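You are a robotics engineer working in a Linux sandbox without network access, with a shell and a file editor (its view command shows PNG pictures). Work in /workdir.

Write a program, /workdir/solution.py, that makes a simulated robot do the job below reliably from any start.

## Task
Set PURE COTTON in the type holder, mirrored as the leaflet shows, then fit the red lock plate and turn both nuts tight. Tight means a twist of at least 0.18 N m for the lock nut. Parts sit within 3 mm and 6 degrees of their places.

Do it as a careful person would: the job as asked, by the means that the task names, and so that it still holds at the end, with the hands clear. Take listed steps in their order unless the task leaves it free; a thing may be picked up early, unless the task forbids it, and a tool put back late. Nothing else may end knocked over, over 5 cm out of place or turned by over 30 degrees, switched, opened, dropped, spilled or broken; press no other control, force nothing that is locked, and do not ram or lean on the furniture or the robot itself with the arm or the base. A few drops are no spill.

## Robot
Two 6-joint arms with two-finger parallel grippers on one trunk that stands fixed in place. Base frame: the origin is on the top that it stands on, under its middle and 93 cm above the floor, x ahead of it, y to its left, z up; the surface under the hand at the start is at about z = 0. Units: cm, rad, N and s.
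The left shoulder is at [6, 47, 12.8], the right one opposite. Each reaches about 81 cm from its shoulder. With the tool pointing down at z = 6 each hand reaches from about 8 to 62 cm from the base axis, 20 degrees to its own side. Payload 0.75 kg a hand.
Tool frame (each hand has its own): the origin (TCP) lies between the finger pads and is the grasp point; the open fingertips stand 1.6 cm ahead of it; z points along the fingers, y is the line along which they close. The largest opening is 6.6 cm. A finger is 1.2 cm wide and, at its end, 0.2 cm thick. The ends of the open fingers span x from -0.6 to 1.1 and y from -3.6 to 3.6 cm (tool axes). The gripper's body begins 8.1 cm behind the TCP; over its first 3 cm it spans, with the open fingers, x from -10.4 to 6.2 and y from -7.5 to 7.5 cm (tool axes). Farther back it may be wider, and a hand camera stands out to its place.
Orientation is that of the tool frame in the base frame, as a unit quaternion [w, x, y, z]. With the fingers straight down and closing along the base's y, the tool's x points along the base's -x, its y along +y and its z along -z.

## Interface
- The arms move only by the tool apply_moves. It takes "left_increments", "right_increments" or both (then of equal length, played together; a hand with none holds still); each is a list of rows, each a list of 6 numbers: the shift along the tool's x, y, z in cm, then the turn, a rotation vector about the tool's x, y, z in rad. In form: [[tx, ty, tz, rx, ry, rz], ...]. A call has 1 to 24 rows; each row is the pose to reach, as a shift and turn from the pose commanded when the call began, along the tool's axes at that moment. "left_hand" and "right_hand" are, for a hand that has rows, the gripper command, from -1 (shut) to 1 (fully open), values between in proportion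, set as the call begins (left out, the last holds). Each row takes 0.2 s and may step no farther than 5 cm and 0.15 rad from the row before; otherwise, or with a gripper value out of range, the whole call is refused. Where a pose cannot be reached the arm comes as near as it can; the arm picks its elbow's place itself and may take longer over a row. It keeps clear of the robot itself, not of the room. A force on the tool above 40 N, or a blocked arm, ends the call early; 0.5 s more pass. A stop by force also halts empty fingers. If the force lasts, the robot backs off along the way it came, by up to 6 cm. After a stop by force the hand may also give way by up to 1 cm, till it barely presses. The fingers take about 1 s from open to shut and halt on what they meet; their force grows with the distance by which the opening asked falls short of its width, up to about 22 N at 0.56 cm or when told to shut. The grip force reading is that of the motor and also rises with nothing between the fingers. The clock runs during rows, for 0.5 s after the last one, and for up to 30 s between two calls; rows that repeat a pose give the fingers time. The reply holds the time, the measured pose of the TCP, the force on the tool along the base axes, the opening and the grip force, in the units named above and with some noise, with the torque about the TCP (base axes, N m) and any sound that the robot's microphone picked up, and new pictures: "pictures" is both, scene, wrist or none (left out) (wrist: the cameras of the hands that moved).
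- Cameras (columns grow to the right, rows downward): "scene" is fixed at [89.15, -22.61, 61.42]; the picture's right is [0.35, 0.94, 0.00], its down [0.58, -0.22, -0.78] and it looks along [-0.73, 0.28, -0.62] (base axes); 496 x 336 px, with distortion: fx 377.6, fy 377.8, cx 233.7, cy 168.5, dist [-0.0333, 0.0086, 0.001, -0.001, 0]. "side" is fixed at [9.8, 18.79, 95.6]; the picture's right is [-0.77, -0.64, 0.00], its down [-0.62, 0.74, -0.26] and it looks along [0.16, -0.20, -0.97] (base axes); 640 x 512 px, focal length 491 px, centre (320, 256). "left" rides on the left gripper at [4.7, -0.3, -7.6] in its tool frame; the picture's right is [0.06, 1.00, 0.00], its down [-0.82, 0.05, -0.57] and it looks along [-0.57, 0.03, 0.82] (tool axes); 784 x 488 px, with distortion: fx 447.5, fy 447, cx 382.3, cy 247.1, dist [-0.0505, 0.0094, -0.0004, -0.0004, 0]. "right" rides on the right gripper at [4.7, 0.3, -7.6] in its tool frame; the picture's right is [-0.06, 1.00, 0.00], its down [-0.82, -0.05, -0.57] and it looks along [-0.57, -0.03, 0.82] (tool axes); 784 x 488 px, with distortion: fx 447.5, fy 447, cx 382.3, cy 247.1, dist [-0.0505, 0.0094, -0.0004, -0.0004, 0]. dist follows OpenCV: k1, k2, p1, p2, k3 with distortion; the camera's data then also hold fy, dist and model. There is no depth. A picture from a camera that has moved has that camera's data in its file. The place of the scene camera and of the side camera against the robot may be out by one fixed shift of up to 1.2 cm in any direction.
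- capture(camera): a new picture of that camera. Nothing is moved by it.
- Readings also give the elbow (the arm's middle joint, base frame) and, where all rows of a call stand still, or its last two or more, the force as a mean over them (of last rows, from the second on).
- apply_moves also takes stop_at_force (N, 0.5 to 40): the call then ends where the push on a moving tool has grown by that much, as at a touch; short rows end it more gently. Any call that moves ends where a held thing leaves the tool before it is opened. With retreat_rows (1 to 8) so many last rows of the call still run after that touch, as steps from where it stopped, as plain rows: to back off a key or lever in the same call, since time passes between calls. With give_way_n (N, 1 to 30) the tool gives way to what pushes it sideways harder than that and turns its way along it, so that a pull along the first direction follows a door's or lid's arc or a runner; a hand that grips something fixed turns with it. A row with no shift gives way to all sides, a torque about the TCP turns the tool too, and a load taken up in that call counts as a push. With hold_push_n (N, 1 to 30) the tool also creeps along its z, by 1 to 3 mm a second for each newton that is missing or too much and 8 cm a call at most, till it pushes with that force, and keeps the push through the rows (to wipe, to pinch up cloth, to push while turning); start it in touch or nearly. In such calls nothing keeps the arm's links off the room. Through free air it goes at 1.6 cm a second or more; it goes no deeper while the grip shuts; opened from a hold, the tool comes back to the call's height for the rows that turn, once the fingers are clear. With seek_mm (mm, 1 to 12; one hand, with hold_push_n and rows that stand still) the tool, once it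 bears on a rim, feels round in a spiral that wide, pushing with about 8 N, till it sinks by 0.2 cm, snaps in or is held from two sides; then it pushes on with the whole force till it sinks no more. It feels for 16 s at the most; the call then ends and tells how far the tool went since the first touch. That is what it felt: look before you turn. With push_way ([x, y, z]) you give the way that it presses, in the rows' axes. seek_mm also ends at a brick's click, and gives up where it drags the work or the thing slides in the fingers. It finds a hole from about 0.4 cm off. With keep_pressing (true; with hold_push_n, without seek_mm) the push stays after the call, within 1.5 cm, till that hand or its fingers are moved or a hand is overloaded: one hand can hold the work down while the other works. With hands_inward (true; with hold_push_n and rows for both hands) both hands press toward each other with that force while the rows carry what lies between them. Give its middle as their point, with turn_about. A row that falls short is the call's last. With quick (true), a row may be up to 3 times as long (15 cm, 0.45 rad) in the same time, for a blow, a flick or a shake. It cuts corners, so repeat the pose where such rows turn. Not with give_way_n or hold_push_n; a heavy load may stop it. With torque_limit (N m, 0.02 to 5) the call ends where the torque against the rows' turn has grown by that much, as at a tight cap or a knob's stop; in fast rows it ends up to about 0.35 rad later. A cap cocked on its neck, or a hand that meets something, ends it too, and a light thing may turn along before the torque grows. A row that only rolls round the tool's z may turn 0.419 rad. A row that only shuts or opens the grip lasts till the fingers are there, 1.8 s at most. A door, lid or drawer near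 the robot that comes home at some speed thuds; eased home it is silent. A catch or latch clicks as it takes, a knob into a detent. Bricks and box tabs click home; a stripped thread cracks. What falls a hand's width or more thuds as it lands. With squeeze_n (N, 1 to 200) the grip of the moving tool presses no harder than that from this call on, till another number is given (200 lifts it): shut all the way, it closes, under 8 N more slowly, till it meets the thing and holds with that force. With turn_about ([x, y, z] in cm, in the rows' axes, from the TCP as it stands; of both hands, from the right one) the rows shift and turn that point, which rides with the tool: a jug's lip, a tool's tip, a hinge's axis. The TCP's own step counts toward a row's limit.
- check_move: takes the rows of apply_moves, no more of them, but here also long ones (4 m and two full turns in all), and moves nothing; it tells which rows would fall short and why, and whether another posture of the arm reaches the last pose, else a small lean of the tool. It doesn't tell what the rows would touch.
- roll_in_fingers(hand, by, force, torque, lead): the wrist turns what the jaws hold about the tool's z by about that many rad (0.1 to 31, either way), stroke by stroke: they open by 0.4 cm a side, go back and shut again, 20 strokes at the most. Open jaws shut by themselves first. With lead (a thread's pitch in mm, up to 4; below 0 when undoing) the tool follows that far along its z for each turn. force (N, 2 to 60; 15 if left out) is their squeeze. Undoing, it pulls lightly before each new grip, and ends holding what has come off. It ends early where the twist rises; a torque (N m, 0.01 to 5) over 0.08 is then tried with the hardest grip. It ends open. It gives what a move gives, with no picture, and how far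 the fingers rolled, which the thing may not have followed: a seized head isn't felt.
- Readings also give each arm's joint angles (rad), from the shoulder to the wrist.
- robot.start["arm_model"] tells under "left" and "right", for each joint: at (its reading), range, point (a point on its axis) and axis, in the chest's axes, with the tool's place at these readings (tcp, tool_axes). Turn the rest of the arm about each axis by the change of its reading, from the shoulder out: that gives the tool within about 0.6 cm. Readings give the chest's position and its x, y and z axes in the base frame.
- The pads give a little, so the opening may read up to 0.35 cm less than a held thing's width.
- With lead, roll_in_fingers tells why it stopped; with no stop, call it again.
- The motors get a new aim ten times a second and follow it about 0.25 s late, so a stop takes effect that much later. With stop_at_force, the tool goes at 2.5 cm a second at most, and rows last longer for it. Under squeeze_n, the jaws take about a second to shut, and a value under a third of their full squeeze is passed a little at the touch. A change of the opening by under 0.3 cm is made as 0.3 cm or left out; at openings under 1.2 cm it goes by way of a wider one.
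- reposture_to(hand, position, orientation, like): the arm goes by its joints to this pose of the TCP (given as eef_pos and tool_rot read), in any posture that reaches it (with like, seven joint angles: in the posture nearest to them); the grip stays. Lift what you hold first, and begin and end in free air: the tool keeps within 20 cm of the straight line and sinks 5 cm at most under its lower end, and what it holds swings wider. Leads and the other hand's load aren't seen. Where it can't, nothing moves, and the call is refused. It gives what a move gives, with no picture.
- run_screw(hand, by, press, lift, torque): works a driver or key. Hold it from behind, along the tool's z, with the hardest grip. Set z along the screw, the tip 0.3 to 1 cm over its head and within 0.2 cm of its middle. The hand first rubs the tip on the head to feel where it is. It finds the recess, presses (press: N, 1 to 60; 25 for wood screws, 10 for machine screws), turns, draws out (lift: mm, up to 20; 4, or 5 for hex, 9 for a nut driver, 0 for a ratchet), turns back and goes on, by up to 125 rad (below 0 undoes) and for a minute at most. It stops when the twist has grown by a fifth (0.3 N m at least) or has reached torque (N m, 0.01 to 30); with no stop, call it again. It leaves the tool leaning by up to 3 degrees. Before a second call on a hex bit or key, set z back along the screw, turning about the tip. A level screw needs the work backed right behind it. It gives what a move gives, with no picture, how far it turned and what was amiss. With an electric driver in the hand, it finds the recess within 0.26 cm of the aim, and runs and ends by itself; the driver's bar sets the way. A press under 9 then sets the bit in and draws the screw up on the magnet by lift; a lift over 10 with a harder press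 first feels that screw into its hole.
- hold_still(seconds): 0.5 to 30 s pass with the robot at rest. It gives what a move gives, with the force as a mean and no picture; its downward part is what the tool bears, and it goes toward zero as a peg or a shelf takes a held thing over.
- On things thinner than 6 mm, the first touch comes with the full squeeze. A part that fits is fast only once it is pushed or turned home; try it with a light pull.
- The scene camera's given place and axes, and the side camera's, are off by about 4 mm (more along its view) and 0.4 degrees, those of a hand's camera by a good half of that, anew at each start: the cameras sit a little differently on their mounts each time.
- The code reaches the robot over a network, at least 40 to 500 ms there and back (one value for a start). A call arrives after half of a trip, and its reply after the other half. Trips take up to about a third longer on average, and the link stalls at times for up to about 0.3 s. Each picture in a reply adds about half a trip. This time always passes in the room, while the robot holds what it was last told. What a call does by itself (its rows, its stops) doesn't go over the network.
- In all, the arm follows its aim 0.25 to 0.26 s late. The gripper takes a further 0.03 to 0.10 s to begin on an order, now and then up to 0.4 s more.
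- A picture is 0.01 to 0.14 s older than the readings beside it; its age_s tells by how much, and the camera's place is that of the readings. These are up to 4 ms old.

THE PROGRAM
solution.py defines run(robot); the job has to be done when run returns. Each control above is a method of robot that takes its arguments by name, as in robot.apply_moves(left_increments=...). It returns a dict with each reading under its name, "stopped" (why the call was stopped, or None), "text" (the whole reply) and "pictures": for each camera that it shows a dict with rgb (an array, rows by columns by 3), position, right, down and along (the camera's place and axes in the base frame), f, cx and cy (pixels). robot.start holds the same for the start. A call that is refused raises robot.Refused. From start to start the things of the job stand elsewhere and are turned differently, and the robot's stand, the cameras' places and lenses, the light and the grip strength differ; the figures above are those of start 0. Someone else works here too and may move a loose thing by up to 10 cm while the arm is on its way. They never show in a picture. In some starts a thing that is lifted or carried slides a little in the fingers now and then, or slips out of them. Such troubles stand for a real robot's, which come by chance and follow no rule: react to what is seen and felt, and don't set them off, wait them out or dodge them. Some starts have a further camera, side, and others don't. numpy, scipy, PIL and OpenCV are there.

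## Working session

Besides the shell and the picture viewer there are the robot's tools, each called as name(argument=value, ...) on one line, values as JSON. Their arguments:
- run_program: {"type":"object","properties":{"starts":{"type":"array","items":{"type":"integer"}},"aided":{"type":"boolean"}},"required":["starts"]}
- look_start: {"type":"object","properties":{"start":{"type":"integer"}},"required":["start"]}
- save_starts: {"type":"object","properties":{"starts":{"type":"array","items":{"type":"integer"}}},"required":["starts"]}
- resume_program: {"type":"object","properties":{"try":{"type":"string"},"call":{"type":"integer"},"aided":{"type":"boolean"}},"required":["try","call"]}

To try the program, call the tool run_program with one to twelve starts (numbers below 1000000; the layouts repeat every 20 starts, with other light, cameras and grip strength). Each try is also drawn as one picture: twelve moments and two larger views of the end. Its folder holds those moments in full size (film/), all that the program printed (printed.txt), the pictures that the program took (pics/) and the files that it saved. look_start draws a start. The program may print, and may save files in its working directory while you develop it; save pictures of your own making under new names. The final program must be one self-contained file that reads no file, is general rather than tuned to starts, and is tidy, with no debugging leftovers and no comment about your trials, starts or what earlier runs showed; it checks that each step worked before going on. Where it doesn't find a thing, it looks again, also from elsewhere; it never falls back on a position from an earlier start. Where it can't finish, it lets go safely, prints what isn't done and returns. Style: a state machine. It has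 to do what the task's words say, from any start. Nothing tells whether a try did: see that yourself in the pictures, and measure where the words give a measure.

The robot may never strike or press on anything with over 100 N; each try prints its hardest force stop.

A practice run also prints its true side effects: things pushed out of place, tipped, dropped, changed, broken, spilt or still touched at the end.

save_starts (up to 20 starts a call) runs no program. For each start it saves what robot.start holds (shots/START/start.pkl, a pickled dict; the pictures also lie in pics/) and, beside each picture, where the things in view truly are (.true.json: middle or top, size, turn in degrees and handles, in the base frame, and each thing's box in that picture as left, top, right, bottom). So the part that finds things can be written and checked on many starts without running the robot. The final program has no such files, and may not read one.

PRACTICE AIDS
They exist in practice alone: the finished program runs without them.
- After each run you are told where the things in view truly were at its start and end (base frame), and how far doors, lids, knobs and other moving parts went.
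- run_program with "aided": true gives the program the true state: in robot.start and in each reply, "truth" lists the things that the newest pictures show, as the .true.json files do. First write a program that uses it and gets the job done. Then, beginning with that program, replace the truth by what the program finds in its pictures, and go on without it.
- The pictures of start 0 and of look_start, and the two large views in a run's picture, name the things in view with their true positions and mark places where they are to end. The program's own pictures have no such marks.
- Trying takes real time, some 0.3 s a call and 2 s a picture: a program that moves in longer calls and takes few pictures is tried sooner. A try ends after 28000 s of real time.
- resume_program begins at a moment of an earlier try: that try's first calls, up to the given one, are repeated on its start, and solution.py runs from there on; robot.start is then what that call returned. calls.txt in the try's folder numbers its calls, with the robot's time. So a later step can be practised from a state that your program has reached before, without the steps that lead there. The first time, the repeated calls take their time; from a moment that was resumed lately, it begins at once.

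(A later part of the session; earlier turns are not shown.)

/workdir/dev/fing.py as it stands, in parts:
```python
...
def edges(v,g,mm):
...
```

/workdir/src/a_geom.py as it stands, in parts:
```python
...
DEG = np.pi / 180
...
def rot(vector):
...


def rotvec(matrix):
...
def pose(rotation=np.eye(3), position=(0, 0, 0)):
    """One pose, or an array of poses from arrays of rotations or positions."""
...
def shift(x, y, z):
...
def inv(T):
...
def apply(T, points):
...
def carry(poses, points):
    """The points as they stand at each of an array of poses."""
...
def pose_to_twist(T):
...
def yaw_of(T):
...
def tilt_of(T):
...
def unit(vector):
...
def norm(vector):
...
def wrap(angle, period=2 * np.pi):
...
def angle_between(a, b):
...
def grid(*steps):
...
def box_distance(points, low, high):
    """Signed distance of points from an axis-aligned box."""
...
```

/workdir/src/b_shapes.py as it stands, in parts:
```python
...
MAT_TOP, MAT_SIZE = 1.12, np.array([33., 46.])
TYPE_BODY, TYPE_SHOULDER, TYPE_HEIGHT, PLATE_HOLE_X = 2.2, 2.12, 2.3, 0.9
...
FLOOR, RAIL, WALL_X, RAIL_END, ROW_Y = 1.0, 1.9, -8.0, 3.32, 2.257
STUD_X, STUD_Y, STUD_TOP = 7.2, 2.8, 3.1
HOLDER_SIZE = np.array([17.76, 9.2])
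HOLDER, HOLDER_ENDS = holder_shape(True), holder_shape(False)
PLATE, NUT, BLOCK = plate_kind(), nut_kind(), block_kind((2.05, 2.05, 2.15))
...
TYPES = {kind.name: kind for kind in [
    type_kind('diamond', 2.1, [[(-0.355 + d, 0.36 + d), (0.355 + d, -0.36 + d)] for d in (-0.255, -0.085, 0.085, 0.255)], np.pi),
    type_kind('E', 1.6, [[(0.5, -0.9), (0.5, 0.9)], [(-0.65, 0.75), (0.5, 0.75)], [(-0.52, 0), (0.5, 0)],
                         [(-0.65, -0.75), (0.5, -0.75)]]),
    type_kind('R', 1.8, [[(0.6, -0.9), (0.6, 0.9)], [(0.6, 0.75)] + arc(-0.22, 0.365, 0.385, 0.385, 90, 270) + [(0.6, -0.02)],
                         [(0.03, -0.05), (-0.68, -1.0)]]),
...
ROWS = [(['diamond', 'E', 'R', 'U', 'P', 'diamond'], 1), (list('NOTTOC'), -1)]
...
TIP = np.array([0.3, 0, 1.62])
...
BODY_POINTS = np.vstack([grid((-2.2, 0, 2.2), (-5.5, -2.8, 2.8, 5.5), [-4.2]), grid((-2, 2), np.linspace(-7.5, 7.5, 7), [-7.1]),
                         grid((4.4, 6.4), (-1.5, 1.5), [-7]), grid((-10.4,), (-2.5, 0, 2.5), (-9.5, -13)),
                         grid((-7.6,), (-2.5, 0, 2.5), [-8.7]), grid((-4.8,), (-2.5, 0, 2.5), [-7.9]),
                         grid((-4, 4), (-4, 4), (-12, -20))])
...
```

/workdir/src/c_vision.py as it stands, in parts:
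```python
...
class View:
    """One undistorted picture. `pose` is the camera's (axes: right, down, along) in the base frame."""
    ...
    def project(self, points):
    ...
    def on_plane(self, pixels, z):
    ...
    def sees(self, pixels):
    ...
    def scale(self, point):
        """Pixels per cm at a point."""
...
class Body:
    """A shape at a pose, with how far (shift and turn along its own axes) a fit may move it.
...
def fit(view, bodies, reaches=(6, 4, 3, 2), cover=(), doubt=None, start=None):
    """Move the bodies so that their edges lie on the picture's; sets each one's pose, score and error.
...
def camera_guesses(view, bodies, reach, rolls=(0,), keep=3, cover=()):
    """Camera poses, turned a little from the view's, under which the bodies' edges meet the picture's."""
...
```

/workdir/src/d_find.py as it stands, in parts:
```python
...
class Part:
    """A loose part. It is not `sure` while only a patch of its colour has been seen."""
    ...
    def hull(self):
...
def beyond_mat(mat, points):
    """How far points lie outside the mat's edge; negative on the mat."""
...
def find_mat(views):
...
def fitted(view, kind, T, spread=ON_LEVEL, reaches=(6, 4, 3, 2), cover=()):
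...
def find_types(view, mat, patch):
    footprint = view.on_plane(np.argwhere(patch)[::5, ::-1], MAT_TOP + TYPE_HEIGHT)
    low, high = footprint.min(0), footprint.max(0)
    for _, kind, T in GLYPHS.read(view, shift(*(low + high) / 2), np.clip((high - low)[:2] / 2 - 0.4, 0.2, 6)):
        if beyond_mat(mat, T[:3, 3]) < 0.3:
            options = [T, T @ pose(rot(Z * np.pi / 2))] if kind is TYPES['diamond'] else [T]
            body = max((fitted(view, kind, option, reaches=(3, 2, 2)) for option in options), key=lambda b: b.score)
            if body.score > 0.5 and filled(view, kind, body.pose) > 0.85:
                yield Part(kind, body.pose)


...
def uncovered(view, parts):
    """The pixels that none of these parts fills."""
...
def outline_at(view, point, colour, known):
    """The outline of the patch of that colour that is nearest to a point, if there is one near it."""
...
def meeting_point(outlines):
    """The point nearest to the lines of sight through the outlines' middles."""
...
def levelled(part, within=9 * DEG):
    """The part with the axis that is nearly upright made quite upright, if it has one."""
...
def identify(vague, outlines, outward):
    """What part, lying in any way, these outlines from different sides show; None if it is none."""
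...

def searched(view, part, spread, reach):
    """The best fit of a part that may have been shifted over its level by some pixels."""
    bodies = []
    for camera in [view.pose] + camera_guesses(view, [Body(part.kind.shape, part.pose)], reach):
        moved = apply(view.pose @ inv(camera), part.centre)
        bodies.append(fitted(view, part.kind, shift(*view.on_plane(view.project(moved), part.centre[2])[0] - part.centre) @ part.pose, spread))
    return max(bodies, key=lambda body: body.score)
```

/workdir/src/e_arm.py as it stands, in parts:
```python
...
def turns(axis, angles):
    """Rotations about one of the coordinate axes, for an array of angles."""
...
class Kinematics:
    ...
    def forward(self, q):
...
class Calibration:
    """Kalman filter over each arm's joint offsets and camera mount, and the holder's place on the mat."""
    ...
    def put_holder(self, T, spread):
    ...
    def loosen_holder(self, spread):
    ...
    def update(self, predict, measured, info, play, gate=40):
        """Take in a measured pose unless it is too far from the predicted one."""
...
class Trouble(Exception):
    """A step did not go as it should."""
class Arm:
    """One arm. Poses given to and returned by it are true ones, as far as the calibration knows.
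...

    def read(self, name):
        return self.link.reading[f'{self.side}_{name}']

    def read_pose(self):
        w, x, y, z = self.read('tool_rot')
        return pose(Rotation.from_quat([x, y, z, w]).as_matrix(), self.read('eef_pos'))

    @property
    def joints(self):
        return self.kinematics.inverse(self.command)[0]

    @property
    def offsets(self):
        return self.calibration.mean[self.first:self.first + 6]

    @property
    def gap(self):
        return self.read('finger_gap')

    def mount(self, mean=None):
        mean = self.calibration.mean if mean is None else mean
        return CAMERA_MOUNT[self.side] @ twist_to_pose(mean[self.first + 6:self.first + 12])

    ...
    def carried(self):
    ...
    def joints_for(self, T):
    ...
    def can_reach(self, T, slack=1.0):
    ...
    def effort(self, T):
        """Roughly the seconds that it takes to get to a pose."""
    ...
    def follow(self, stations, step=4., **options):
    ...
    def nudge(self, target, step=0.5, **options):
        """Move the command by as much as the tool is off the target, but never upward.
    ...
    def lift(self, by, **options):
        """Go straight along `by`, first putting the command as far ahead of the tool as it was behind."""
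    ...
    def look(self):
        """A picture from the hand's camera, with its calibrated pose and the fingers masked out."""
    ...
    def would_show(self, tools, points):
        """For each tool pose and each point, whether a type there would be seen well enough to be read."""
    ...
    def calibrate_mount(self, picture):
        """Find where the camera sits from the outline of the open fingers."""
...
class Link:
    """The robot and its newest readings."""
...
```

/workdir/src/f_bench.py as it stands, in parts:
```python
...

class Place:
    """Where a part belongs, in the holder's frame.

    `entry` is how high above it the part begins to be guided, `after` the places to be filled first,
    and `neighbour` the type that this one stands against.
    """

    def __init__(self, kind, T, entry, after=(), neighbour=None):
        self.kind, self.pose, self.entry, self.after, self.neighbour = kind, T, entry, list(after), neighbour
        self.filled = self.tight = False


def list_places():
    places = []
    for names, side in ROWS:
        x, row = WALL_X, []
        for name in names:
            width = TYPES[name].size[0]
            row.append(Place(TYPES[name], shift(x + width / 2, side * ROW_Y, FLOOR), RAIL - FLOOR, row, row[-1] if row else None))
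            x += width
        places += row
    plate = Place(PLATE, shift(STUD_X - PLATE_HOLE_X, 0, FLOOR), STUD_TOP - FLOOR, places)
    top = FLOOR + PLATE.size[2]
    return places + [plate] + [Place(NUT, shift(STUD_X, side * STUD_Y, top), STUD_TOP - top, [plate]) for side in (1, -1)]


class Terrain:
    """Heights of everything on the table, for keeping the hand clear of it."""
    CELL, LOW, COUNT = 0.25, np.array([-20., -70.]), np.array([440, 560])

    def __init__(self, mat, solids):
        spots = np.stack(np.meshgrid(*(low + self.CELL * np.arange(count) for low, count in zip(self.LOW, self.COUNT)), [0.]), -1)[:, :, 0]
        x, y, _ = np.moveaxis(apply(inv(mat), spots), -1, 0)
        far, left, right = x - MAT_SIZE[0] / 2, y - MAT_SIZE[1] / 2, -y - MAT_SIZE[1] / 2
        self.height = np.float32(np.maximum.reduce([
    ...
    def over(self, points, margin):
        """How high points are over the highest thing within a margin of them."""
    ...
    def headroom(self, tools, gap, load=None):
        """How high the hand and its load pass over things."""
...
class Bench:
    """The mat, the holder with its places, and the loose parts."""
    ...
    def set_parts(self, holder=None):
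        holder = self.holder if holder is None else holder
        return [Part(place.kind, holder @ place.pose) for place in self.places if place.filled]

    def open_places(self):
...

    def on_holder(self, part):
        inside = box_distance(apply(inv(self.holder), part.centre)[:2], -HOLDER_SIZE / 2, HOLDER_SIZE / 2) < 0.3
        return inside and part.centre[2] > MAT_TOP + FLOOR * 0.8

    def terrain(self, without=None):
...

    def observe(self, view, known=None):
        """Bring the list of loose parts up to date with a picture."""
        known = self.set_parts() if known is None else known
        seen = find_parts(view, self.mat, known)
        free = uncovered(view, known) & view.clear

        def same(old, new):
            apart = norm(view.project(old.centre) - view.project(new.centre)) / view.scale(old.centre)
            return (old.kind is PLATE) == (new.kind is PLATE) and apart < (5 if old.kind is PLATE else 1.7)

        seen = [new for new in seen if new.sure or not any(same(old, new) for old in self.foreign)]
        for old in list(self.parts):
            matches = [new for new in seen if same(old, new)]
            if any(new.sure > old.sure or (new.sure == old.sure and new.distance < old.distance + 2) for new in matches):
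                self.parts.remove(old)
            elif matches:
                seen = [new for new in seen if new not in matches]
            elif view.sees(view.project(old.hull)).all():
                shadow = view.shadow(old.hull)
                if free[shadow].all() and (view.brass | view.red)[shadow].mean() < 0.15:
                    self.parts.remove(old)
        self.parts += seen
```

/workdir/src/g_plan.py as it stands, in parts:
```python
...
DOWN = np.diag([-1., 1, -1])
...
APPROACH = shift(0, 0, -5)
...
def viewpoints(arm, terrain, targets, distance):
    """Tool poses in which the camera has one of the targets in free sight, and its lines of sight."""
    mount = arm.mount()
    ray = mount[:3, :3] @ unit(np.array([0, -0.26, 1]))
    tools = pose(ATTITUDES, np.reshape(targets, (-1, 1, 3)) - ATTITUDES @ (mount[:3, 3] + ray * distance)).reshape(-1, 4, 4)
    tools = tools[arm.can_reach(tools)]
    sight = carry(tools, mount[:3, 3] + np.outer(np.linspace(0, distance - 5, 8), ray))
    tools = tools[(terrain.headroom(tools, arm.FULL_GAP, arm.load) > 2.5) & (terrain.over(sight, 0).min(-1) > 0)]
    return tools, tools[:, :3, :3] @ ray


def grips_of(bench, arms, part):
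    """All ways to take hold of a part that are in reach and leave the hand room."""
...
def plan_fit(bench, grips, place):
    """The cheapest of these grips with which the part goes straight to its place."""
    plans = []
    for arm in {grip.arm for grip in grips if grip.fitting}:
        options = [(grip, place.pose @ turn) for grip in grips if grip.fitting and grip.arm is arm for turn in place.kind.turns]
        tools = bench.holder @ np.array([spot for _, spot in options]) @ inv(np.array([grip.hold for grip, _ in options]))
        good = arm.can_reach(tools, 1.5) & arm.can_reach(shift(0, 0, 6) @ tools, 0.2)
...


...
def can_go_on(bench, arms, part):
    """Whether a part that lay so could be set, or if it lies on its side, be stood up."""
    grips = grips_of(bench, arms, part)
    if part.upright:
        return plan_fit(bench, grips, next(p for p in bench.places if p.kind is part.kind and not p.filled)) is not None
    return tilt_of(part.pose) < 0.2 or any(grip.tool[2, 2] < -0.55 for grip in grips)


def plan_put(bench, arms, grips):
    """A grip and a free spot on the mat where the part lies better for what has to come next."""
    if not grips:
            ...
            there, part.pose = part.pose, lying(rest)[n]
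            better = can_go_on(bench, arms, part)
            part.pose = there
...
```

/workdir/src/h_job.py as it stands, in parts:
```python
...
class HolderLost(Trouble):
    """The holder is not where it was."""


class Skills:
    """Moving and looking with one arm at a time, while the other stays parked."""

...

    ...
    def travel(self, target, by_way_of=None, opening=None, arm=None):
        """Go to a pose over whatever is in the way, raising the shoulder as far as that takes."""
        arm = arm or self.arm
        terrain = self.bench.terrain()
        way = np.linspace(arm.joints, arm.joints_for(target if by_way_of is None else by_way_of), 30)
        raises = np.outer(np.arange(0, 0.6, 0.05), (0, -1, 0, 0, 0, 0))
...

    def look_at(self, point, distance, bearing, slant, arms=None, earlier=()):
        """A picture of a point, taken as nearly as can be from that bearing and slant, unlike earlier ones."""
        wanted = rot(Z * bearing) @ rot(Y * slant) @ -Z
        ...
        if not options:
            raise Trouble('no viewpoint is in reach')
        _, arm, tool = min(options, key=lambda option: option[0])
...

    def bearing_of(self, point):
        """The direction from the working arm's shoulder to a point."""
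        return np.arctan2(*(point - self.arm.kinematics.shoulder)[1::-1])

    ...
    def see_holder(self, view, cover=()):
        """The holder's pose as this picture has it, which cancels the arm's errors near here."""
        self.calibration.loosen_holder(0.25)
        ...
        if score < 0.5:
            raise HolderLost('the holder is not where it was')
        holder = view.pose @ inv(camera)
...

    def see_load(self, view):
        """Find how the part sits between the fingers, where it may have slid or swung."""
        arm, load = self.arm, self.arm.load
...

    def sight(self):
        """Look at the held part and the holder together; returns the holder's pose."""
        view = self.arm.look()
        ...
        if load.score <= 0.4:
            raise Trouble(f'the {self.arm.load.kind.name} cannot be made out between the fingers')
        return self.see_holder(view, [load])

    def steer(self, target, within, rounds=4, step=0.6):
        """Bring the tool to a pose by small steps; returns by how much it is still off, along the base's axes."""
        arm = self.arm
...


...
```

```bash
cd /workdir && git init -q 2>/dev/null; cat > .gitignore <<'EOF'
runs
shots
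view
start0
__pycache__
looks
EOF
git add -A >/dev/null 2>&1; git -c user.name=x -c user.email=x@x commit -qm "survey stage" ; rm src/h_job.py
cat > src/h_skills.py <<'EOF'
# ---------------------------------------------------------------- skills

class HolderLost(Trouble):
    """The holder is not where it was."""


Match = collections.namedtuple('Match', 'score holder info model')


class Skills:
    """Moving and looking with one arm at a time, while the other stays parked."""

    def __init__(self, robot):
        self.link, self.calibration = Link(robot), Calibration()
        self.arms = [Arm(side, self.link, self.calibration) for side in ('right', 'left')]
        self.arm = self.arms[0]
        self.bench = None

    def park(self, arm):
        side = np.sign(arm.kinematics.shoulder[1])
        self.travel(pose(rot(Z * side * -20 * DEG) @ DOWN, (27, 41 * side, 22)), arm=arm)

    def use(self, arm):
        if arm is not self.arm:
            self.park(self.arm)
            self.arm = arm

    def travel(self, target, opening=None, drop=0., arm=None):
        """Go to a pose over whatever is in the way, raising the shoulder as far as that takes.

        With `drop` the way ends by coming down so far, which settles the shoulder against its friction.
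        """
        arm = arm or self.arm
        terrain = self.bench.terrain()
        end = arm.joints_for(target)
        above = shift(0, 0, drop) @ target
        way = np.linspace(arm.joints, arm.joints_for(above) if arm.can_reach(above, 0.1) else end - (0, drop / 50, 0, 0, 0, 0), 30)
        raises = np.outer(np.arange(0, 0.6, 0.05), (0, -1, 0, 0, 0, 0))
        room = terrain.headroom(arm.kinematics.forward(way + raises[:, None] + arm.offsets), max(arm.gap, opening or 0), arm.load)
        needed = np.minimum(2.3, np.maximum(room[0, 0] + np.arange(30), 0) - 0.05)
        needed = np.minimum(needed, np.maximum(room[0, -1] + np.arange(30)[::-1], 0) - 0.05)
        up = raises[np.minimum((room - needed).min(1), 0).argmax()]
        stations = [way[0] + up, way[-1] + up] if up.any() else []
        arm.follow(stations + [way[-1]] + [(way[-1] + end) / 2, end] * (drop > 0), opening=opening)

    def look_at(self, point, distance, bearing, slant, arms=None, earlier=()):
        """A picture of a point, taken as nearly as can be from that bearing and slant, unlike earlier ones."""
        wanted = rot(Z * bearing) @ rot(Y * slant) @ -Z
        terrain, options = self.bench.terrain(), []
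        for arm, farther in itertools.product(arms or [self.arm], (0, 6)):
            tools, rays = viewpoints(arm, terrain, point, distance + farther)
            costs = 14 * angle_between(rays, wanted) + arm.effort(tools) + 3 * angle_between(tools[:, :3, 2], -Z)
            costs += 0.5 * farther + 6 * (arm is not self.arm) + 30 * (angle_between(rays, -Z) > 58 * DEG)
            for view in earlier:
                costs += 40 * np.maximum(45 * DEG - angle_between(rays, point - view.pose[:3, 3]), 0)
            options += [(costs.min(), arm, tools[costs.argmin()])] if len(tools) else []
        if not options:
            raise Trouble('no viewpoint is in reach')
        _, arm, tool = min(options, key=lambda option: option[0])
        self.use(arm)
        self.travel(tool, opening=None if arm.load else arm.FULL_GAP)
        return arm.look()

    def bearing_of(self, point):
        """The direction from the working arm's shoulder to a point."""
        return np.arctan2(*(point - self.arm.kinematics.shoulder)[1::-1])

    def match_holder(self, view, cover=(), by_ends=False):
        """Fit the edges of the holder and of what is set in it. Returns its pose as the picture has it.

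        With `by_ends` the score is no better than that of the holder's crosswise edges.
        """
        calibration, expected = self.calibration, self.calibration.holder()

        def model(mean):
            return inv(calibration.holder(mean)) @ view.camera_model(mean)

        def bodies():
            return [Body(HOLDER, expected)] + [Body(p.kind.shape, expected @ p.spot, p.play) for p in self.bench.places if p.filled]

        doubt = calibration.doubt(model)
        spread = np.sqrt(np.diag(doubt))
        reach = int(np.clip(2.5 * np.hypot(spread[:2].max() * view.scale(expected[:3, 3]), spread[3:5].max() * view.focal[0]), 9, 66))
        rolls = np.arange(-int(70 * spread[5]), int(70 * spread[5]) + 1) * 2 * DEG
        best = Match(0, expected, None, model)
        for start in [view.pose] + camera_guesses(view, bodies(), reach, rolls, 3, cover):
            moved = bodies()
            camera, info = fit(view, moved, (10, 7, 5, 3, 2, 2), cover, 3 * doubt, start)
            score = sum(body.score * body.count for body in moved) / max(sum(body.count for body in moved), 60)
            holder = view.pose @ inv(camera) @ expected
            if by_ends:
                ends = Body(HOLDER_ENDS, expected)
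                fit(view, [ends], (2,), list(cover) + moved[1:], np.eye(6) * 1e-10, camera)
                score = min(score, ends.score + 0.1)
            if score > best.score:
                best = Match(score, holder, info, model)
        return best

    def learn(self, view, match):
        """Let the calibration take in a picture of the holder, if it shows that well."""
        return match.score > 0.62 and self.calibration.update(match.model, inv(match.holder) @ view.pose, match.info, Calibration.PLAY)

    def see_holder(self, view, cover=()):
        """The holder's pose as this picture has it, which cancels the arm's errors near here."""
        self.calibration.loosen_holder(0.2)
        match = self.match_holder(view, cover)
        if match.score < 0.5:
            raise HolderLost('the holder is not where it was')
        self.calibration.put_holder(match.holder, 0.05)
        return match.holder

    def see_load(self, view):
        """Find how the part sits between the fingers, where it may have slid or swung."""
        arm, load = self.arm, self.arm.load
        closing = abs(load.pose[1, :3])
        spread = np.r_[0.3 - 0.22 * closing, 0.02 + 0.1 * closing]
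        best = None
        for swing, x, z in sorted(grid((0, -0.2, 0.2, -0.45, 0.45), (0, -0.35, 0.35), (0, -0.35, 0.4)), key=norm):
            start = pose(rot(Y * swing), TIP + (x, 0, z)) @ shift(*-TIP) @ load.pose
            body = Body(load.kind.shape, inv(arm.mount()) @ start, spread, held=True)
            fit(view, [body], (12, 7, 4, 2, 2))
            if best is None or body.score > best.score + 0.03:
                best = body
            if best.score > 0.7:
                break
        if best.score > 0.4:
            load.pose = arm.mount() @ best.pose
        return best

    def see_place(self, view, holder, place):
        """The fit of the part in a place, and how far it is off in the holder's axes (shift and turn)."""
        cover = [Body(HOLDER, holder)] + [Body(p.kind.shape, holder @ p.spot) for p in self.bench.places if p.filled and p is not place]
        spread = np.maximum(3 * place.play, (0.3, 0.15, 0.2, 0.05, 0.05, 0.001))
        starts = [holder @ shift(x, 0, z) @ place.spot for x, z in ((0, 0), (0.35, 0), (0, 0.55))]
        body = max((fitted(view, place.kind, start, spread, (8, 5, 3, 2), cover) for start in starts), key=lambda body: body.score)
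        seen = inv(holder) @ body.pose
        return body, np.r_[seen[:3, 3] - place.spot[:3, 3], rotvec(seen[:3, :3] @ place.spot[:3, :3].T)]

    def sight(self):
        """Look at the held part and the holder together; returns the holder's pose."""
        view = self.arm.look()
        load = self.see_load(view)
        if load.score <= 0.4:
            raise Trouble(f'the {self.arm.load.kind.name} cannot be made out between the fingers')
        return self.see_holder(view, [load])

    def steer(self, target, within, rounds=4, step=0.6):
        """Bring the tool to a pose by small steps; returns by how much it is still off, along the base's axes."""
        arm = self.arm
        for _ in range(rounds):
            miss = arm.tool[:3, 3] - target[:3, 3]
            if norm(miss[:2]) < within and miss[2] < 0.15 and norm(rotvec(arm.tool[:3, :3].T @ target[:3, :3])) < 0.2 * within + 0.004:
                break
            arm.nudge(target, step)
        return arm.tool[:3, 3] - target[:3, 3]

    def let_go(self, opening, back):
        """Open the fingers and draw the hand back."""
        self.arm.load = None
        self.arm.grip(opening)
        self.arm.lift(back)

    def over_nut(self, arm, foot):
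        """The tool's poses, from the first to the last of the longest stroke that it can make round a nut."""
        terrain, rolls = self.bench.terrain(), np.linspace(-2.6, 2.6, 27)
        outward = unit((foot - arm.kinematics.shoulder) * (1, 1, 0))
        for lean in np.arange(0, 10, 3) * DEG:
            tool = pose(rot(np.cross(outward, Z) * lean) @ DOWN, foot) @ shift(0, 0, -TIP[2])
            tools = tool @ pose(turns(2, rolls - arm.joints_for(tool)[5]))
            good = arm.can_reach(tools) & (terrain.over(carry(tools, BODY_POINTS), 1).min(-1) > 0.8)
            stroke = max((list(run) for free, run in itertools.groupby(range(len(rolls)), good.__getitem__) if free), key=len, default=[])
            if len(stroke) > 8:
                return lean - 0.004 * len(stroke), tools[stroke]
        return np.inf, None


EOF
cat > src/i_job.py <<'EOF'
# ---------------------------------------------------------------- the state machine

class Job(Skills):
    """Each state does one step and returns the next state."""
    NUT_OPENING, TIGHT = 4.8, 0.21

    def __init__(self, robot):
        super().__init__(robot)
        self.tries = collections.Counter()
        self.plan = self.doubtful = self.unseen = self.nut = self.stroke = None
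        self.survey_views, self.checked = [], False

    def run(self):
        state = self.prepare
        while state:
            try:
                state = state()
            except (Trouble, self.link.robot.Refused) as trouble:
                print(f'{state.__name__}: {trouble}')
                self.bench.holder_known &= not isinstance(trouble, HolderLost)
                state = self.recover if self.may('recover', 30) else None
        self.finish()

    def may(self, what, limit):
        self.tries[what] += 1
        return self.tries[what] <= limit

    # Getting to know the bench

    def prepare(self):
        """Find the hand cameras' mounts and the mat, and get one arm out of the way."""
        pictures = self.link.robot.start['pictures']
        for arm in self.arms:
            arm.calibrate_mount(pictures[arm.side])
        mat = find_mat([View(picture) for picture in pictures.values()])
        self.bench = Bench(shift(35, 0, 0) if mat is None else mat, self.calibration)
        self.park(self.arms[1])
        return self.find_holder

    def find_holder(self):
        """Look for the holder from above, and tell its two ends apart."""
        if not self.may('find holder', 10):
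            return None
        bench, calibration = self.bench, self.calibration
        for n, (x, y) in enumerate([(-4, -1), (3, 0), (-7, -9), (-7, 9), (7, -9), (7, 9)], self.tries['find holder'] - 1):
            target = apply(bench.mat, (x, y, MAT_TOP))
            bearing = self.bearing_of(target) - n % 3 * 0.7
            rough = find_holder(self.look_at(target, 33, bearing, 15 * DEG), bench.mat)
            if rough is not None:
                view = self.look_at(rough[:3, 3], 28, bearing + wrap(yaw_of(rough) + np.pi / 2 * n - bearing, np.pi), 25 * DEG)
                rough = find_holder(view, bench.mat)
            if rough is not None:
                cover = [self.see_load(view)] if self.arm.load else []
                matches = []
                for turn in (0, np.pi):
                    calibration.put_holder(rough @ pose(rot(Z * turn)), 1.2)
                    matches.append(self.match_holder(view, cover, by_ends=True))
                worse, best = sorted(matches, key=lambda match: match.score)
                calibration.put_holder(best.holder, 3)
                if best.score > worse.score + 0.1 and self.learn(view, best):
                    bench.holder_known = True
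                    return self.choose
        return self.find_holder

    def calibrate(self):
        """Learn the working arm's errors from pictures of the holder from several sides."""
        centre, good = self.bench.holder[:3, 3] + Z, 0
        for bearing, slant, distance in ((0, 40, 21), (70, 30, 22), (130, 40, 19), (-60, 45, 19), (-125, 28, 22), (30, 20, 25), (180, 35, 22)):
            view = self.look_at(centre, distance, self.bearing_of(centre) + bearing * DEG, slant * DEG)
            good += self.learn(view, self.match_holder(view, by_ends=True))
            if good == 5:
                break
        if good < 4:
            raise HolderLost('the holder was not seen often enough')
        self.arm.calibrated = True
        return self.choose

    def begin_survey(self):
        """Mark the ground on which parts are to be looked for, more of it each time."""
        if not self.may('survey', 8):
            return None
        bench = self.bench
        spots = apply(bench.mat, grid(np.arange(-27.5, 19, 2), np.arange(-26, 35, 2), [2.5]))
        near = beyond_mat(bench.mat, spots) < 3.3 + 3 * (self.tries['survey'] - 1)
        self.unseen, self.survey_views = spots[near & (Terrain(bench.mat, []).over(spots, 0.5) > 0)], []
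        bench.forget()
        return self.choose

    def survey(self):
        """Take pictures with the working arm of as much of the unseen ground as it can see well."""
        arm, bench = self.arm, self.bench
        rounds = self.tries['survey']
        targets = apply(bench.mat, grid(np.linspace(-15, 15, 5), np.linspace(-21, 21, 6), [2.5])) + (rounds - 1) % 3
        tools, rays = viewpoints(arm, bench.terrain(), targets, 28 - 3 * ((rounds - 1) % 2))
        tools = tools[angle_between(rays, -Z) < 28 * DEG]
        shows = arm.would_show(tools, self.unseen)
        last = all(other.surveyed == rounds or other is arm for other in self.arms)
        while True:
            best = (shows.sum(1) / (6 + arm.effort(tools))).argmax()
            if shows[best].sum() < (1 if last else 14):
                break
            self.travel(tools[best], opening=arm.FULL_GAP)
            self.survey_views.append(arm.look())
            self.unseen, shows = self.unseen[~shows[best]], shows[:, ~shows[best]]
        arm.surveyed = rounds
        if not last:
            self.use(next(other for other in self.arms if other is not arm))
            return self.choose
        mat = find_mat(self.survey_views)
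        bench.mat = bench.mat if mat is None else mat
        for view in self.survey_views:
            bench.observe(view)
        self.unseen, self.survey_views = None, []
        return self.choose

    def inspect(self):
        """Look from several sides at something that does not lie as parts usually do."""
        bench, vague = self.bench, self.doubtful
        point, outward, outlines, views, part = vague.centre, bench.outward(vague.centre), [], [], None
        others = bench.set_parts() + [other for other in bench.parts if other.sure and other is not vague]
        for turn in (0, 110, -110, 180):
            bearing = np.arctan2(-outward[1], -outward[0]) + turn * DEG
            views.append(self.look_at(point, 17, bearing, 45 * DEG, self.arms, views))
            outline = outline_at(views[-1], point, views[-1].red if vague.kind is PLATE else views[-1].brass, others)
            outlines += [outline] if outline else []
            if len(outlines) > 1:
                part = identify(vague.kind, outlines, outward)
                point = meeting_point(outlines)
                if part and part.kind.fitting:
                    break
            if len(views) - len(outlines) > 1:
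                break
        bench.parts.remove(vague)
        if part:
            bench.add(part)
        elif outlines:
            bench.foreign.append(vague)
        return self.choose

    # Deciding

    def choose(self):
        """Decide what has to be done next."""
        bench, places = self.bench, self.bench.open_places()
        if not self.may('step', 200):
            return None
        if not bench.holder_known:
            return self.find_holder
        if self.arm.load:
            return self.choose_for_load
        if not self.arm.calibrated:
            return self.calibrate
        if self.unseen is not None:
            return self.survey
        if not self.tries['survey']:
            return self.begin_survey
        self.nut = next((place for place in bench.places if place.kind is NUT and place.filled and not place.tight), None)
        if self.nut:
            return self.reach_nut
        if not self.checked and (not places or places[0].kind is PLATE):
            return self.check_holder
        return self.choose_part if places else None

    def choose_part(self):
        """Plan for a part that is needed now; failing that, find out more or make room."""
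        bench, places = self.bench, self.bench.open_places()
        strays = [part for part in bench.parts if bench.on_holder(part)]
        known = [part for part in strays or bench.parts if part.sure]
        wanted = [part for part in known if strays or any(part.kind is place.kind for place in places)]
        blocks = [part for part in known if not part.kind.fitting and places[0].kind in TYPES.values()]
        self.plan = self.plan_for(wanted) or self.plan_for(blocks)
        if self.plan:
            return self.approach
        unsure = [part for part in strays or bench.parts if not part.sure and (strays or (part.kind is PLATE) == (places[0].kind is PLATE))]
        if unsure and not wanted:
            self.doubtful = min(unsure, key=lambda part: beyond_mat(bench.mat, part.centre))
            return self.inspect
        for part in wanted + blocks:
            for other in sorted(bench.parts, key=lambda other: norm(other.centre - part.centre))[1:]:
                if norm(other.centre - part.centre) < 4 + other.kind.size.max():
                    self.doubtful, self.plan = other, self.plan_for([other] * other.sure, [])
                    if self.plan or not other.sure:
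                        return self.approach if other.sure else self.inspect
        return self.begin_survey

    def plan_for(self, parts, places=None, arms=None):
        """The best plan that takes one of these parts to an open place, or else brings it nearer to that."""
        bench = self.bench
        places = bench.open_places() if places is None else places
        grips = [[grip._replace(cost=grip.cost + 4 * (grip.arm is not self.arm)) for grip in grips_of(bench, arms or self.arms, part)]
                 for part in parts]
        plans = [plan_fit(bench, some, place) for part, some in zip(parts, grips) for place in places if place.kind is part.kind]
        if not any(plans):
            plans = [plan_put(bench, self.arms, some) for some in grips]
        return min(filter(None, plans), key=lambda plan: plan.cost, default=None)

    def choose_for_load(self):
        """After a hitch, try the same place once more, and else put the part down."""
        bench, plan = self.bench, self.plan
        grips = [plan.grip._replace(hold=self.arm.load.pose)]
        again = plan.place in bench.open_places() and self.may((plan.place, self.tries['pick']), 2)
        self.plan = (again and plan_fit(bench, grips, plan.place)) or plan_put(bench, self.arms, grips, anyhow=True)
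        if not self.plan:
            self.plan = plan
            return None
        return self.set_part if self.plan.place else self.put_aside

    # Moving a part

    def approach(self):
        """Hover over the part, look at it from close by and plan again with what is seen."""
        bench, grip = self.bench, self.plan.grip
        self.use(grip.arm)
        hover = grip.part.pose @ grip.tool @ APPROACH
        self.travel(hover, self.arm.FULL_GAP, drop=2)
        view = self.arm.look()
        bench.observe(view)
        part = bench.confirm(view, grip.part)
        plan = part and self.plan_for([part], [self.plan.place] if self.plan.place else [], [self.arm])
        if not plan:
            return self.choose
        self.plan = plan
        change = pose_to_twist(inv(hover) @ part.pose @ plan.grip.tool @ APPROACH)
        return self.pick if norm(change[:3]) < 1.6 and norm(change[3:]) < 25 * DEG or not self.may(('approach', self.tries['step']), 2) else self.approach

    def pick(self):
        """Go down round the part, take hold, check the opening and lift."""
        arm, grip = self.arm, self.plan.grip
        part, tool = grip.part, grip.part.pose @ grip.tool
        self.tries['pick'] += 1
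        if norm(rotvec(arm.tool[:3, :3].T @ tool[:3, :3])) > 25 * DEG:
            self.travel(tool @ APPROACH, drop=2)
        arm.nudge(tool @ shift(0, 0, -2.8), 1., opening=grip.opening)
        self.steer(tool @ shift(0, 0, -2.1), 0.15, 2)
        miss = self.steer(tool, 0.15, 3)
        if norm(miss) < 0.5:
            arm.grip(0, rows=4)
        if norm(miss) >= 0.5 or not -0.4 < arm.gap - np.ptp(part.kind.hull @ grip.hold[1, :3]) < 0.25:
            self.bench.doubt(part)
            raise Trouble(f'the {part.kind.name} was not gripped')
        self.bench.parts.remove(part)
        arm.load = Part(part.kind, grip.hold.copy())
        arm.lift(Z * 4)
        return self.set_part if self.plan.place else self.put_aside

    def put_aside(self):
        """Put the part down on the mat, and see how it has come to rest."""
        arm, bench, plan = self.arm, self.bench, self.plan
        tool = plan.spot @ inv(plan.grip.hold)
        self.travel(shift(0, 0, 3.5) @ tool, drop=2)
        self.see_load(arm.look())
        tool[2, 3] += MAT_TOP + 0.03 - apply(tool, arm.load.hull)[:, 2].min()
        self.steer(shift(0, 0, 0.7) @ tool, 0.4, 2)
        self.steer(tool, 0.4, 2)
        part = levelled(arm.carried, 40 * DEG)
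        part.pose[2, 3] += MAT_TOP - part.hull[:, 2].min()
        self.let_go(min(plan.grip.opening + 0.6, arm.FULL_GAP), tool[:3, :3] @ APPROACH[:3, 3])
        bench.add(part)
        bench.observe(arm.look())
        return self.choose

    def set_part(self):
        """Bring the part over its place, and lower it between the rails or onto the studs."""
        arm, place, spot = self.arm, self.plan.place, self.plan.spot
        holder = self.bench.holder
        aside = 0.5 * (place.kind not in (PLATE, NUT))

        def goal(x, z):
            tool = holder @ shift(x, 0, z) @ spot @ inv(arm.load.pose)
            if not arm.can_reach(tool, 0.1):
                raise Trouble(f'the place of the {place.kind.name} is out of reach')
            return tool

        def offset():
            return (inv(holder) @ arm.carried.pose)[:3, 3] - spot[:3, 3]

        self.travel(goal(aside, place.entry + 3), drop=2)
        holder = self.sight()
        self.steer(goal(aside, place.entry + 1), 0.15, 2)
        holder = self.sight()
        self.steer(goal(aside, place.entry + 0.3), 0.04, 4)
        for _ in range(4):
            arm.nudge(goal(aside, max(place.entry - 0.45, offset()[2] - 0.75)), 0.4)
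            if offset()[2] < place.entry - 0.25:
                break
        else:
            raise Trouble(f'the {place.kind.name} does not go in')
        if aside:
            self.steer(goal(-0.05, 0.3), 0.08, 3)
        self.steer(goal(-0.05 * bool(aside), place.depth), 0.2, 2)
        holder = self.sight()
        if offset()[2] > place.entry - 0.3:
            raise Trouble(f'the {place.kind.name} has not gone in')
        return self.release

    def release(self):
        """Let the part go in its place, and see that it sits there."""
        place = self.plan.place
        self.let_go(self.arm.gap + (0.5 if place.kind is PLATE else 1.6), Z * 4.5)
        place.filled, place.spot, self.checked = True, self.plan.spot, False
        self.arm.grip(self.arm.FULL_GAP)
        view = self.arm.look()
        self.verify(view, self.see_holder(view), place)
        return self.choose

    def verify(self, view, holder, place):
        """Whether a part sits in its place. If not, it and those after it count as loose again."""
        body, off = self.see_place(view, holder, place)
        if body.score > 0.45 and (abs(off) < place.tolerance).all():
            return True
        print(f'the {place.kind.name} does not sit in its place')
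        self.bench.unfill(place, Part(place.kind, body.pose, body.score > 0.6))
        return False

    def check_holder(self):
        """Look over everything that has been set, before the plate goes on and at the end."""
        bench = self.bench
        views = []
        for x in (-3, 3):
            point = apply(bench.holder, (x, 0, 3))
            views.append(self.look_at(point, 21, self.bearing_of(point), 10 * DEG))
            holder = self.see_holder(views[-1])
            for place in bench.places:
                if place.filled and (place.spot[0, 3] < 0) == (x < 0) and views[-1].sees(views[-1].project(apply(holder @ place.spot, place.kind.hull))).mean() > 0.8:
                    self.verify(views[-1], holder, place)
        self.checked = True
        return self.choose

    # Turning a nut

    def reach_nut(self):
        """Bring the open fingers down beside the nut, with the wrist wound back."""
        foot = (self.bench.holder @ self.nut.spot)[:3, 3] + Z * 0.5
        cost, tools, arm = min(((*self.over_nut(arm, foot), arm) for arm in self.arms), key=lambda o: o[0] + 0.01 * (o[2] is not self.arm))
        if tools is None:
            raise Trouble('the nut is out of reach')
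        self.use(arm)
        self.stroke = arm.joints_for(tools[[0, -1]])[:, 5]
        self.travel(tools[0] @ shift(0, 0, -3.5), self.NUT_OPENING, drop=2)
        view = arm.look()
        holder = self.see_holder(view)
        if not self.verify(view, holder, self.nut):
            return self.choose
        foot = self.see_place(view, holder, self.nut)[0].pose[:3, 3]
        self.steer(pose(tools[0, :3, :3], foot + Z * 0.3) @ shift(-0.1, 0, -TIP[2]), 0.2, 3)
        return self.run_nut_down

    def grip_nut(self, roll):
        """Wind the open hand to a roll, centre it on the nut and shut. Returns the nut's height over its seat."""
        arm = self.arm
        arm.roll(roll - arm.joints[5], 0.4)
        view = arm.look()
        body, off = self.see_place(view, self.see_holder(view), self.nut)
        if body.score < 0.45 or norm(off[:2]) > 0.4:
            self.checked = False
            raise Trouble('the nut is not on its stud')
        self.steer(pose(arm.tool[:3, :3], body.pose[:3, 3] + Z * 0.3) @ shift(-0.1, 0, -TIP[2]), 0.09, 3)
        arm.grip(0, rows=4)
        if not 2.05 < arm.gap < 2.65:
            raise Trouble('the nut was not gripped')
        return off[2]

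    def run_nut_down(self):
        """One long stroke, which ends early where the nut meets the plate."""
        arm = self.arm
        if not self.may(('stroke', self.nut), 30):
            return None
        self.grip_nut(self.stroke[0])
        stopped = arm.roll(self.stroke[1] - self.stroke[0], 0.27, sink=0.08, torque_limit=0.08)
        arm.grip(self.NUT_OPENING)
        return self.tighten_nut if stopped else self.run_nut_down

    def tighten_nut(self):
        """Short strokes with new grips, till the nut withstands the twist that is asked for."""
        arm, twists = self.arm, []
        roll = np.clip(arm.joints[5] - 0.4, self.stroke[0], self.stroke[1] - 0.9)
        for n in range(6):
            self.grip_nut(roll + 0.15 * (n % 3))
            before = arm.twist
            arm.roll(0.41, 0.41)
            twists.append(arm.twist)
            arm.grip(self.NUT_OPENING)
            if max(twists) < 0.1:
                return self.run_nut_down
            if sum(twist > self.TIGHT for twist in twists) >= 2:
                break
        self.nut.tight, self.checked = max(twists) > self.TIGHT, False
        if not self.nut.tight:
            return self.tighten_nut if self.may(('tighten', self.nut), 3) else None
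        arm.lift(Z * 5)
        return self.choose

    # Hitches and the end

    def recover(self):
        """Get the hand free. A part that has left the fingers is looked for again."""
        arm = self.arm
        lost = arm.load
        arm.load = None
        arm.grip(None)
        if lost and arm.gap > 1.2:
            arm.load = lost
        else:
            arm.grip(min(max(arm.gap, 2.2) + 1.5, arm.FULL_GAP))
        if self.bench.terrain().headroom(arm.tool, arm.gap, arm.load) < 3:
            arm.lift(Z * 4.5)
        return self.begin_survey if lost and not arm.load else self.choose

    def finish(self):
        """Put down what is still held, take the hands away and tell what is not done."""
        for step in (self.put_down, lambda: self.park(self.arm)):
            try:
                step()
            except (Trouble, self.link.robot.Refused) as trouble:
                print(f'finish: {trouble}')
        undone = [f'the {p.kind.name} is not ' + ('tight' if p.filled else 'in its place')
                  for p in self.bench.places if not p.filled or p.kind is NUT and not p.tight]
        print('Not done: ' + '; '.join(undone) + '.' if undone else 'The type is set, the plate is fitted and both nuts are tight.')

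    def put_down(self):
        arm = self.arm
        if arm.load:
            self.plan = plan_put(self.bench, self.arms, [self.plan.grip], anyhow=True)
            if self.plan:
                self.put_aside()
        elif self.bench.terrain().headroom(arm.tool, arm.gap) < 2:
            self.let_go(max(arm.gap, self.NUT_OPENING), Z * 5)


def run(robot):
    Job(robot).run()
EOF
python3 - <<'EOF'
p='src/f_bench.py'; s=open(p).read()
a=s.index('class Place:'); b=s.index('class Terrain:')
s=s[:a]+'''class Place:
    """Where a part belongs, in the holder's frame, and the places that have to be filled before it.

    The part begins to be guided `entry` above its `spot` and is let go `depth` above it. `play` is how it
    may sit there, `tolerance` how far off it may be seen to be (shift and turn).
    """

    def __init__(self, kind, spot, after, entry, depth, play, tolerance):
        self.kind, self.spot, self.after, self.entry, self.depth = kind, spot, list(after), entry, depth
        self.play, self.tolerance = np.array(play), np.array(tolerance)
        self.filled = self.tight = False


def list_places():
    types = []
    for names, side in ROWS:
        x, row = WALL_X, []
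        for kind in map(TYPES.get, names):
            row.append(Place(kind, shift(x + kind.size[0] / 2, side * ROW_Y, FLOOR), row, RAIL - FLOOR, 0.05,
                             (0.06, 0.04, 0.02, 0.003, 0.003, 0.025), (0.3, 0.2, 0.3, 0.1, 0.1, 0.1)))
            x += kind.size[0]
        types += row
    plate = Place(PLATE, shift(STUD_X - PLATE_HOLE_X, 0, FLOOR), types, STUD_TOP - FLOOR, 1.2,
                  (0.04, 0.04, 0.02, 0.003, 0.003, 0.01), (0.3, 0.3, 0.25, 0.06, 0.08, 0.08))
    top = FLOOR + PLATE.size[2]
    nuts = [Place(NUT, shift(STUD_X, side * STUD_Y, top), [plate], STUD_TOP - top, 0.7,
                  (0.04, 0.04, 0.3, 0.01, 0.01, 0), (0.3, 0.3, 1., 0.15, 0.15, 7)) for side in (1, -1)]
    return types + [plate] + nuts


'''+s[b:]
s=s.replace("Part(place.kind, holder @ place.pose)","Part(place.kind, holder @ place.spot)")
s=s.replace('''    def on_holder(self, part):
        inside = box_distance(apply(inv(self.holder), part.centre)[:2], -HOLDER_SIZE / 2, HOLDER_SIZE / 2) < 0.3
        return inside and part.centre[2] > MAT_TOP + FLOOR * 0.8
''','''    def unfill(self, place, part):
        """Count a place's part, and those that come after it, as loose parts that lie on the holder."""
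        for other in self.places:
            if other.filled and place in other.after and other.kind is not NUT:
                other.filled = False
                self.add(Part(other.kind, self.holder @ other.spot))
        place.filled = False
        self.add(part)

    def on_holder(self, part):
        return box_distance(apply(inv(self.holder), part.centre)[:2], -HOLDER_SIZE / 2, HOLDER_SIZE / 2) < 0.6

    def outward(self, point):
        """The direction in which a point lies from the mat, or from its middle if it is well on it."""
        own = apply(inv(self.mat), point)[:2]
        beyond = own - np.clip(own, 2 - MAT_SIZE / 2, MAT_SIZE / 2 - 2)
        return self.mat[:3, :2] @ unit(beyond if beyond.any() else own)

    def add(self, part):
        """Take in a part in the stead of whatever was thought to lie there; any good picture overrules it."""
        part.distance = np.inf
        part.sure &= part.kind.fitting > 0 or tilt_of(part.pose) > 0.2 or beyond_mat(self.mat, part.centre) > 0
        self.parts = [other for other in self.parts if norm(other.centre - part.centre) > 1.3] + [part]

    def doubt(self, part):
        part.kind, part.sure = PLATE if part.kind is PLATE else BLOCK, False

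    def forget(self):
        """Let new pictures overrule all that is known of the loose parts."""
        self.parts, self.foreign = [part for part in self.parts if part.sure], []
        for part in self.parts:
            part.distance = np.inf
''')
s=s.replace('''        self.parts += seen
''','''        self.parts += seen

    def confirm(self, view, expected):
        """The part that was expected, with its pose as a close picture has it; None if it isn't there."""
        part = min(self.parts, key=lambda part: norm(part.centre - expected.centre), default=None)
        if part is None or part.kind is not expected.kind or not part.sure or norm(part.centre - expected.centre) > 2:
            return None
        up = abs(part.pose[2, :3])
        spread = np.r_[0.4 - 0.27 * up, 0.01 + 0.1 * up * (part.kind is not NUT) + 0.05 * (up.max() < 0.99)]
        cover = [Body(HOLDER, self.holder)] + [Body(other.kind.shape, other.pose) for other in self.parts + self.set_parts() if other is not part]
        body = searched(view, part, spread, 24, cover)
        if body.score < 0.45:
            self.doubt(part)
            return None
        part.pose = body.pose
        return part
''')
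s=s.replace('''        free = uncovered(view, known) & view.clear
''','''        free = uncovered(view, known) & view.clear
        for part in seen:
            if self.on_holder(part):
                self.doubt(part)
''')
s=s.replace('''    def observe(self, view, known=None):
        """Bring the list of loose parts up to date with a picture."""
        known = self.set_parts() if known is None else known
''','''    def observe(self, view):
        """Bring the list of loose parts up to date with a picture."""
        known = self.set_parts()
''')
open(p,'w').write(s)

p='src/d_find.py'; s=open(p).read()
s=s.replace("def searched(view, part, spread, reach):","def searched(view, part, spread, reach, cover):")
s=s.replace('''[Body(part.kind.shape, part.pose)], reach):''','''[Body(part.kind.shape, part.pose)], reach, cover=cover):''')
s=s.replace('''        bodies.append(fitted(view, part.kind, shift(*view.on_plane(view.project(moved), part.centre[2])[0] - part.centre) @ part.pose, spread))''',
'''        start = shift(*view.on_plane(view.project(moved), part.centre[2])[0] - part.centre) @ part.pose
        bodies.append(fitted(view, part.kind, start, spread, cover=cover))''')
s=s.replace('''            options = [T, T @ pose(rot(Z * np.pi / 2))] if kind is TYPES['diamond'] else [T]
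            body = max((fitted(view, kind, option, reaches=(3, 2, 2)) for option in options), key=lambda b: b.score)
''','''            alike = {'diamond': (0, 90), 'O': range(0, 180, 15)}.get(kind.name, [0])
            body = max((fitted(view, kind, T @ pose(rot(Z * turn * DEG)), reaches=(3, 2, 2)) for turn in alike), key=lambda b: b.score)
''')
open(p,'w').write(s)

p='src/g_plan.py'; s=open(p).read()
s=s.replace("unit(np.array([0, -0.26, 1]))","unit(np.array([0, -0.37 if arm.load else -0.14, 1]))")
s=s.replace("place.pose @ turn","place.spot @ turn")
s=s.replace('''def plan_put(bench, arms, grips):
    """A grip and a free spot on the mat where the part lies better for what has to come next."""''','''def plan_put(bench, arms, grips, anyhow=False):
    """A grip and a free spot on the mat where the part lies better for what comes next, or just `anyhow`."""''')
s=s.replace("better = can_go_on(bench, arms, part)","better = can_go_on(bench, arms, part) or anyhow and checks > 12")
s=s.replace('''        return plan_fit(bench, grips, next(p for p in bench.places if p.kind is part.kind and not p.filled)) is not None
''','''        return all(plan_fit(bench, grips, place) for place in [p for p in bench.places if p.kind is part.kind and not p.filled][:1])
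''')
open(p,'w').write(s)

p='src/e_arm.py'; s=open(p).read()
s=s.replace('''    def mount(self, mean=None):''','''    @property
    def twist(self):
        """The torque that resists the tool's rolling forward."""
        return -np.dot(self.read('wrist_torque'), self.read_pose()[:3, 2])

    def mount(self, mean=None):''')
open(p,'w').write(s)
EOF
grep -n "tz\|tq" runs/012_start13/printed.txt | head -8
```

```text
5:slow -1 2.34 2.38 tz 0.13 z 5.25 (46.0, [25.6, -2.8], -33.0) None []
7:slow -0.85 2.38 2.34 tz 0.24 z 5.20 (46.0, [25.6, -2.8], -33.0) None []
9:slow -0.7 2.41 2.38 tz 0.21 z 5.23 (46.0, [25.6, -2.8], -33.0) None []
11:fast -1 2.34 2.38 tz 0.09 z 4.84 (46.0, [25.6, -2.8], -33.0) None []
13:fast -0.85 2.38 2.34 tz 0.26 z 5.11 (46.0, [25.6, -2.8], -33.0) None []
15:fast -0.7 2.41 2.38 tz 0.31 z 4.90 (44.0, [25.6, -2.8], -33.0) None []
17:fast.6 -1 2.34 2.38 tz 0.3 z 5.03 (44.0, [25.6, -2.8], -33.0) None []
19:fast.6 -0.85 2.38 2.41 tz 0.1 z 4.95 (44.0, [25.6, -2.8], -33.0) None []bash: git: command not found
```

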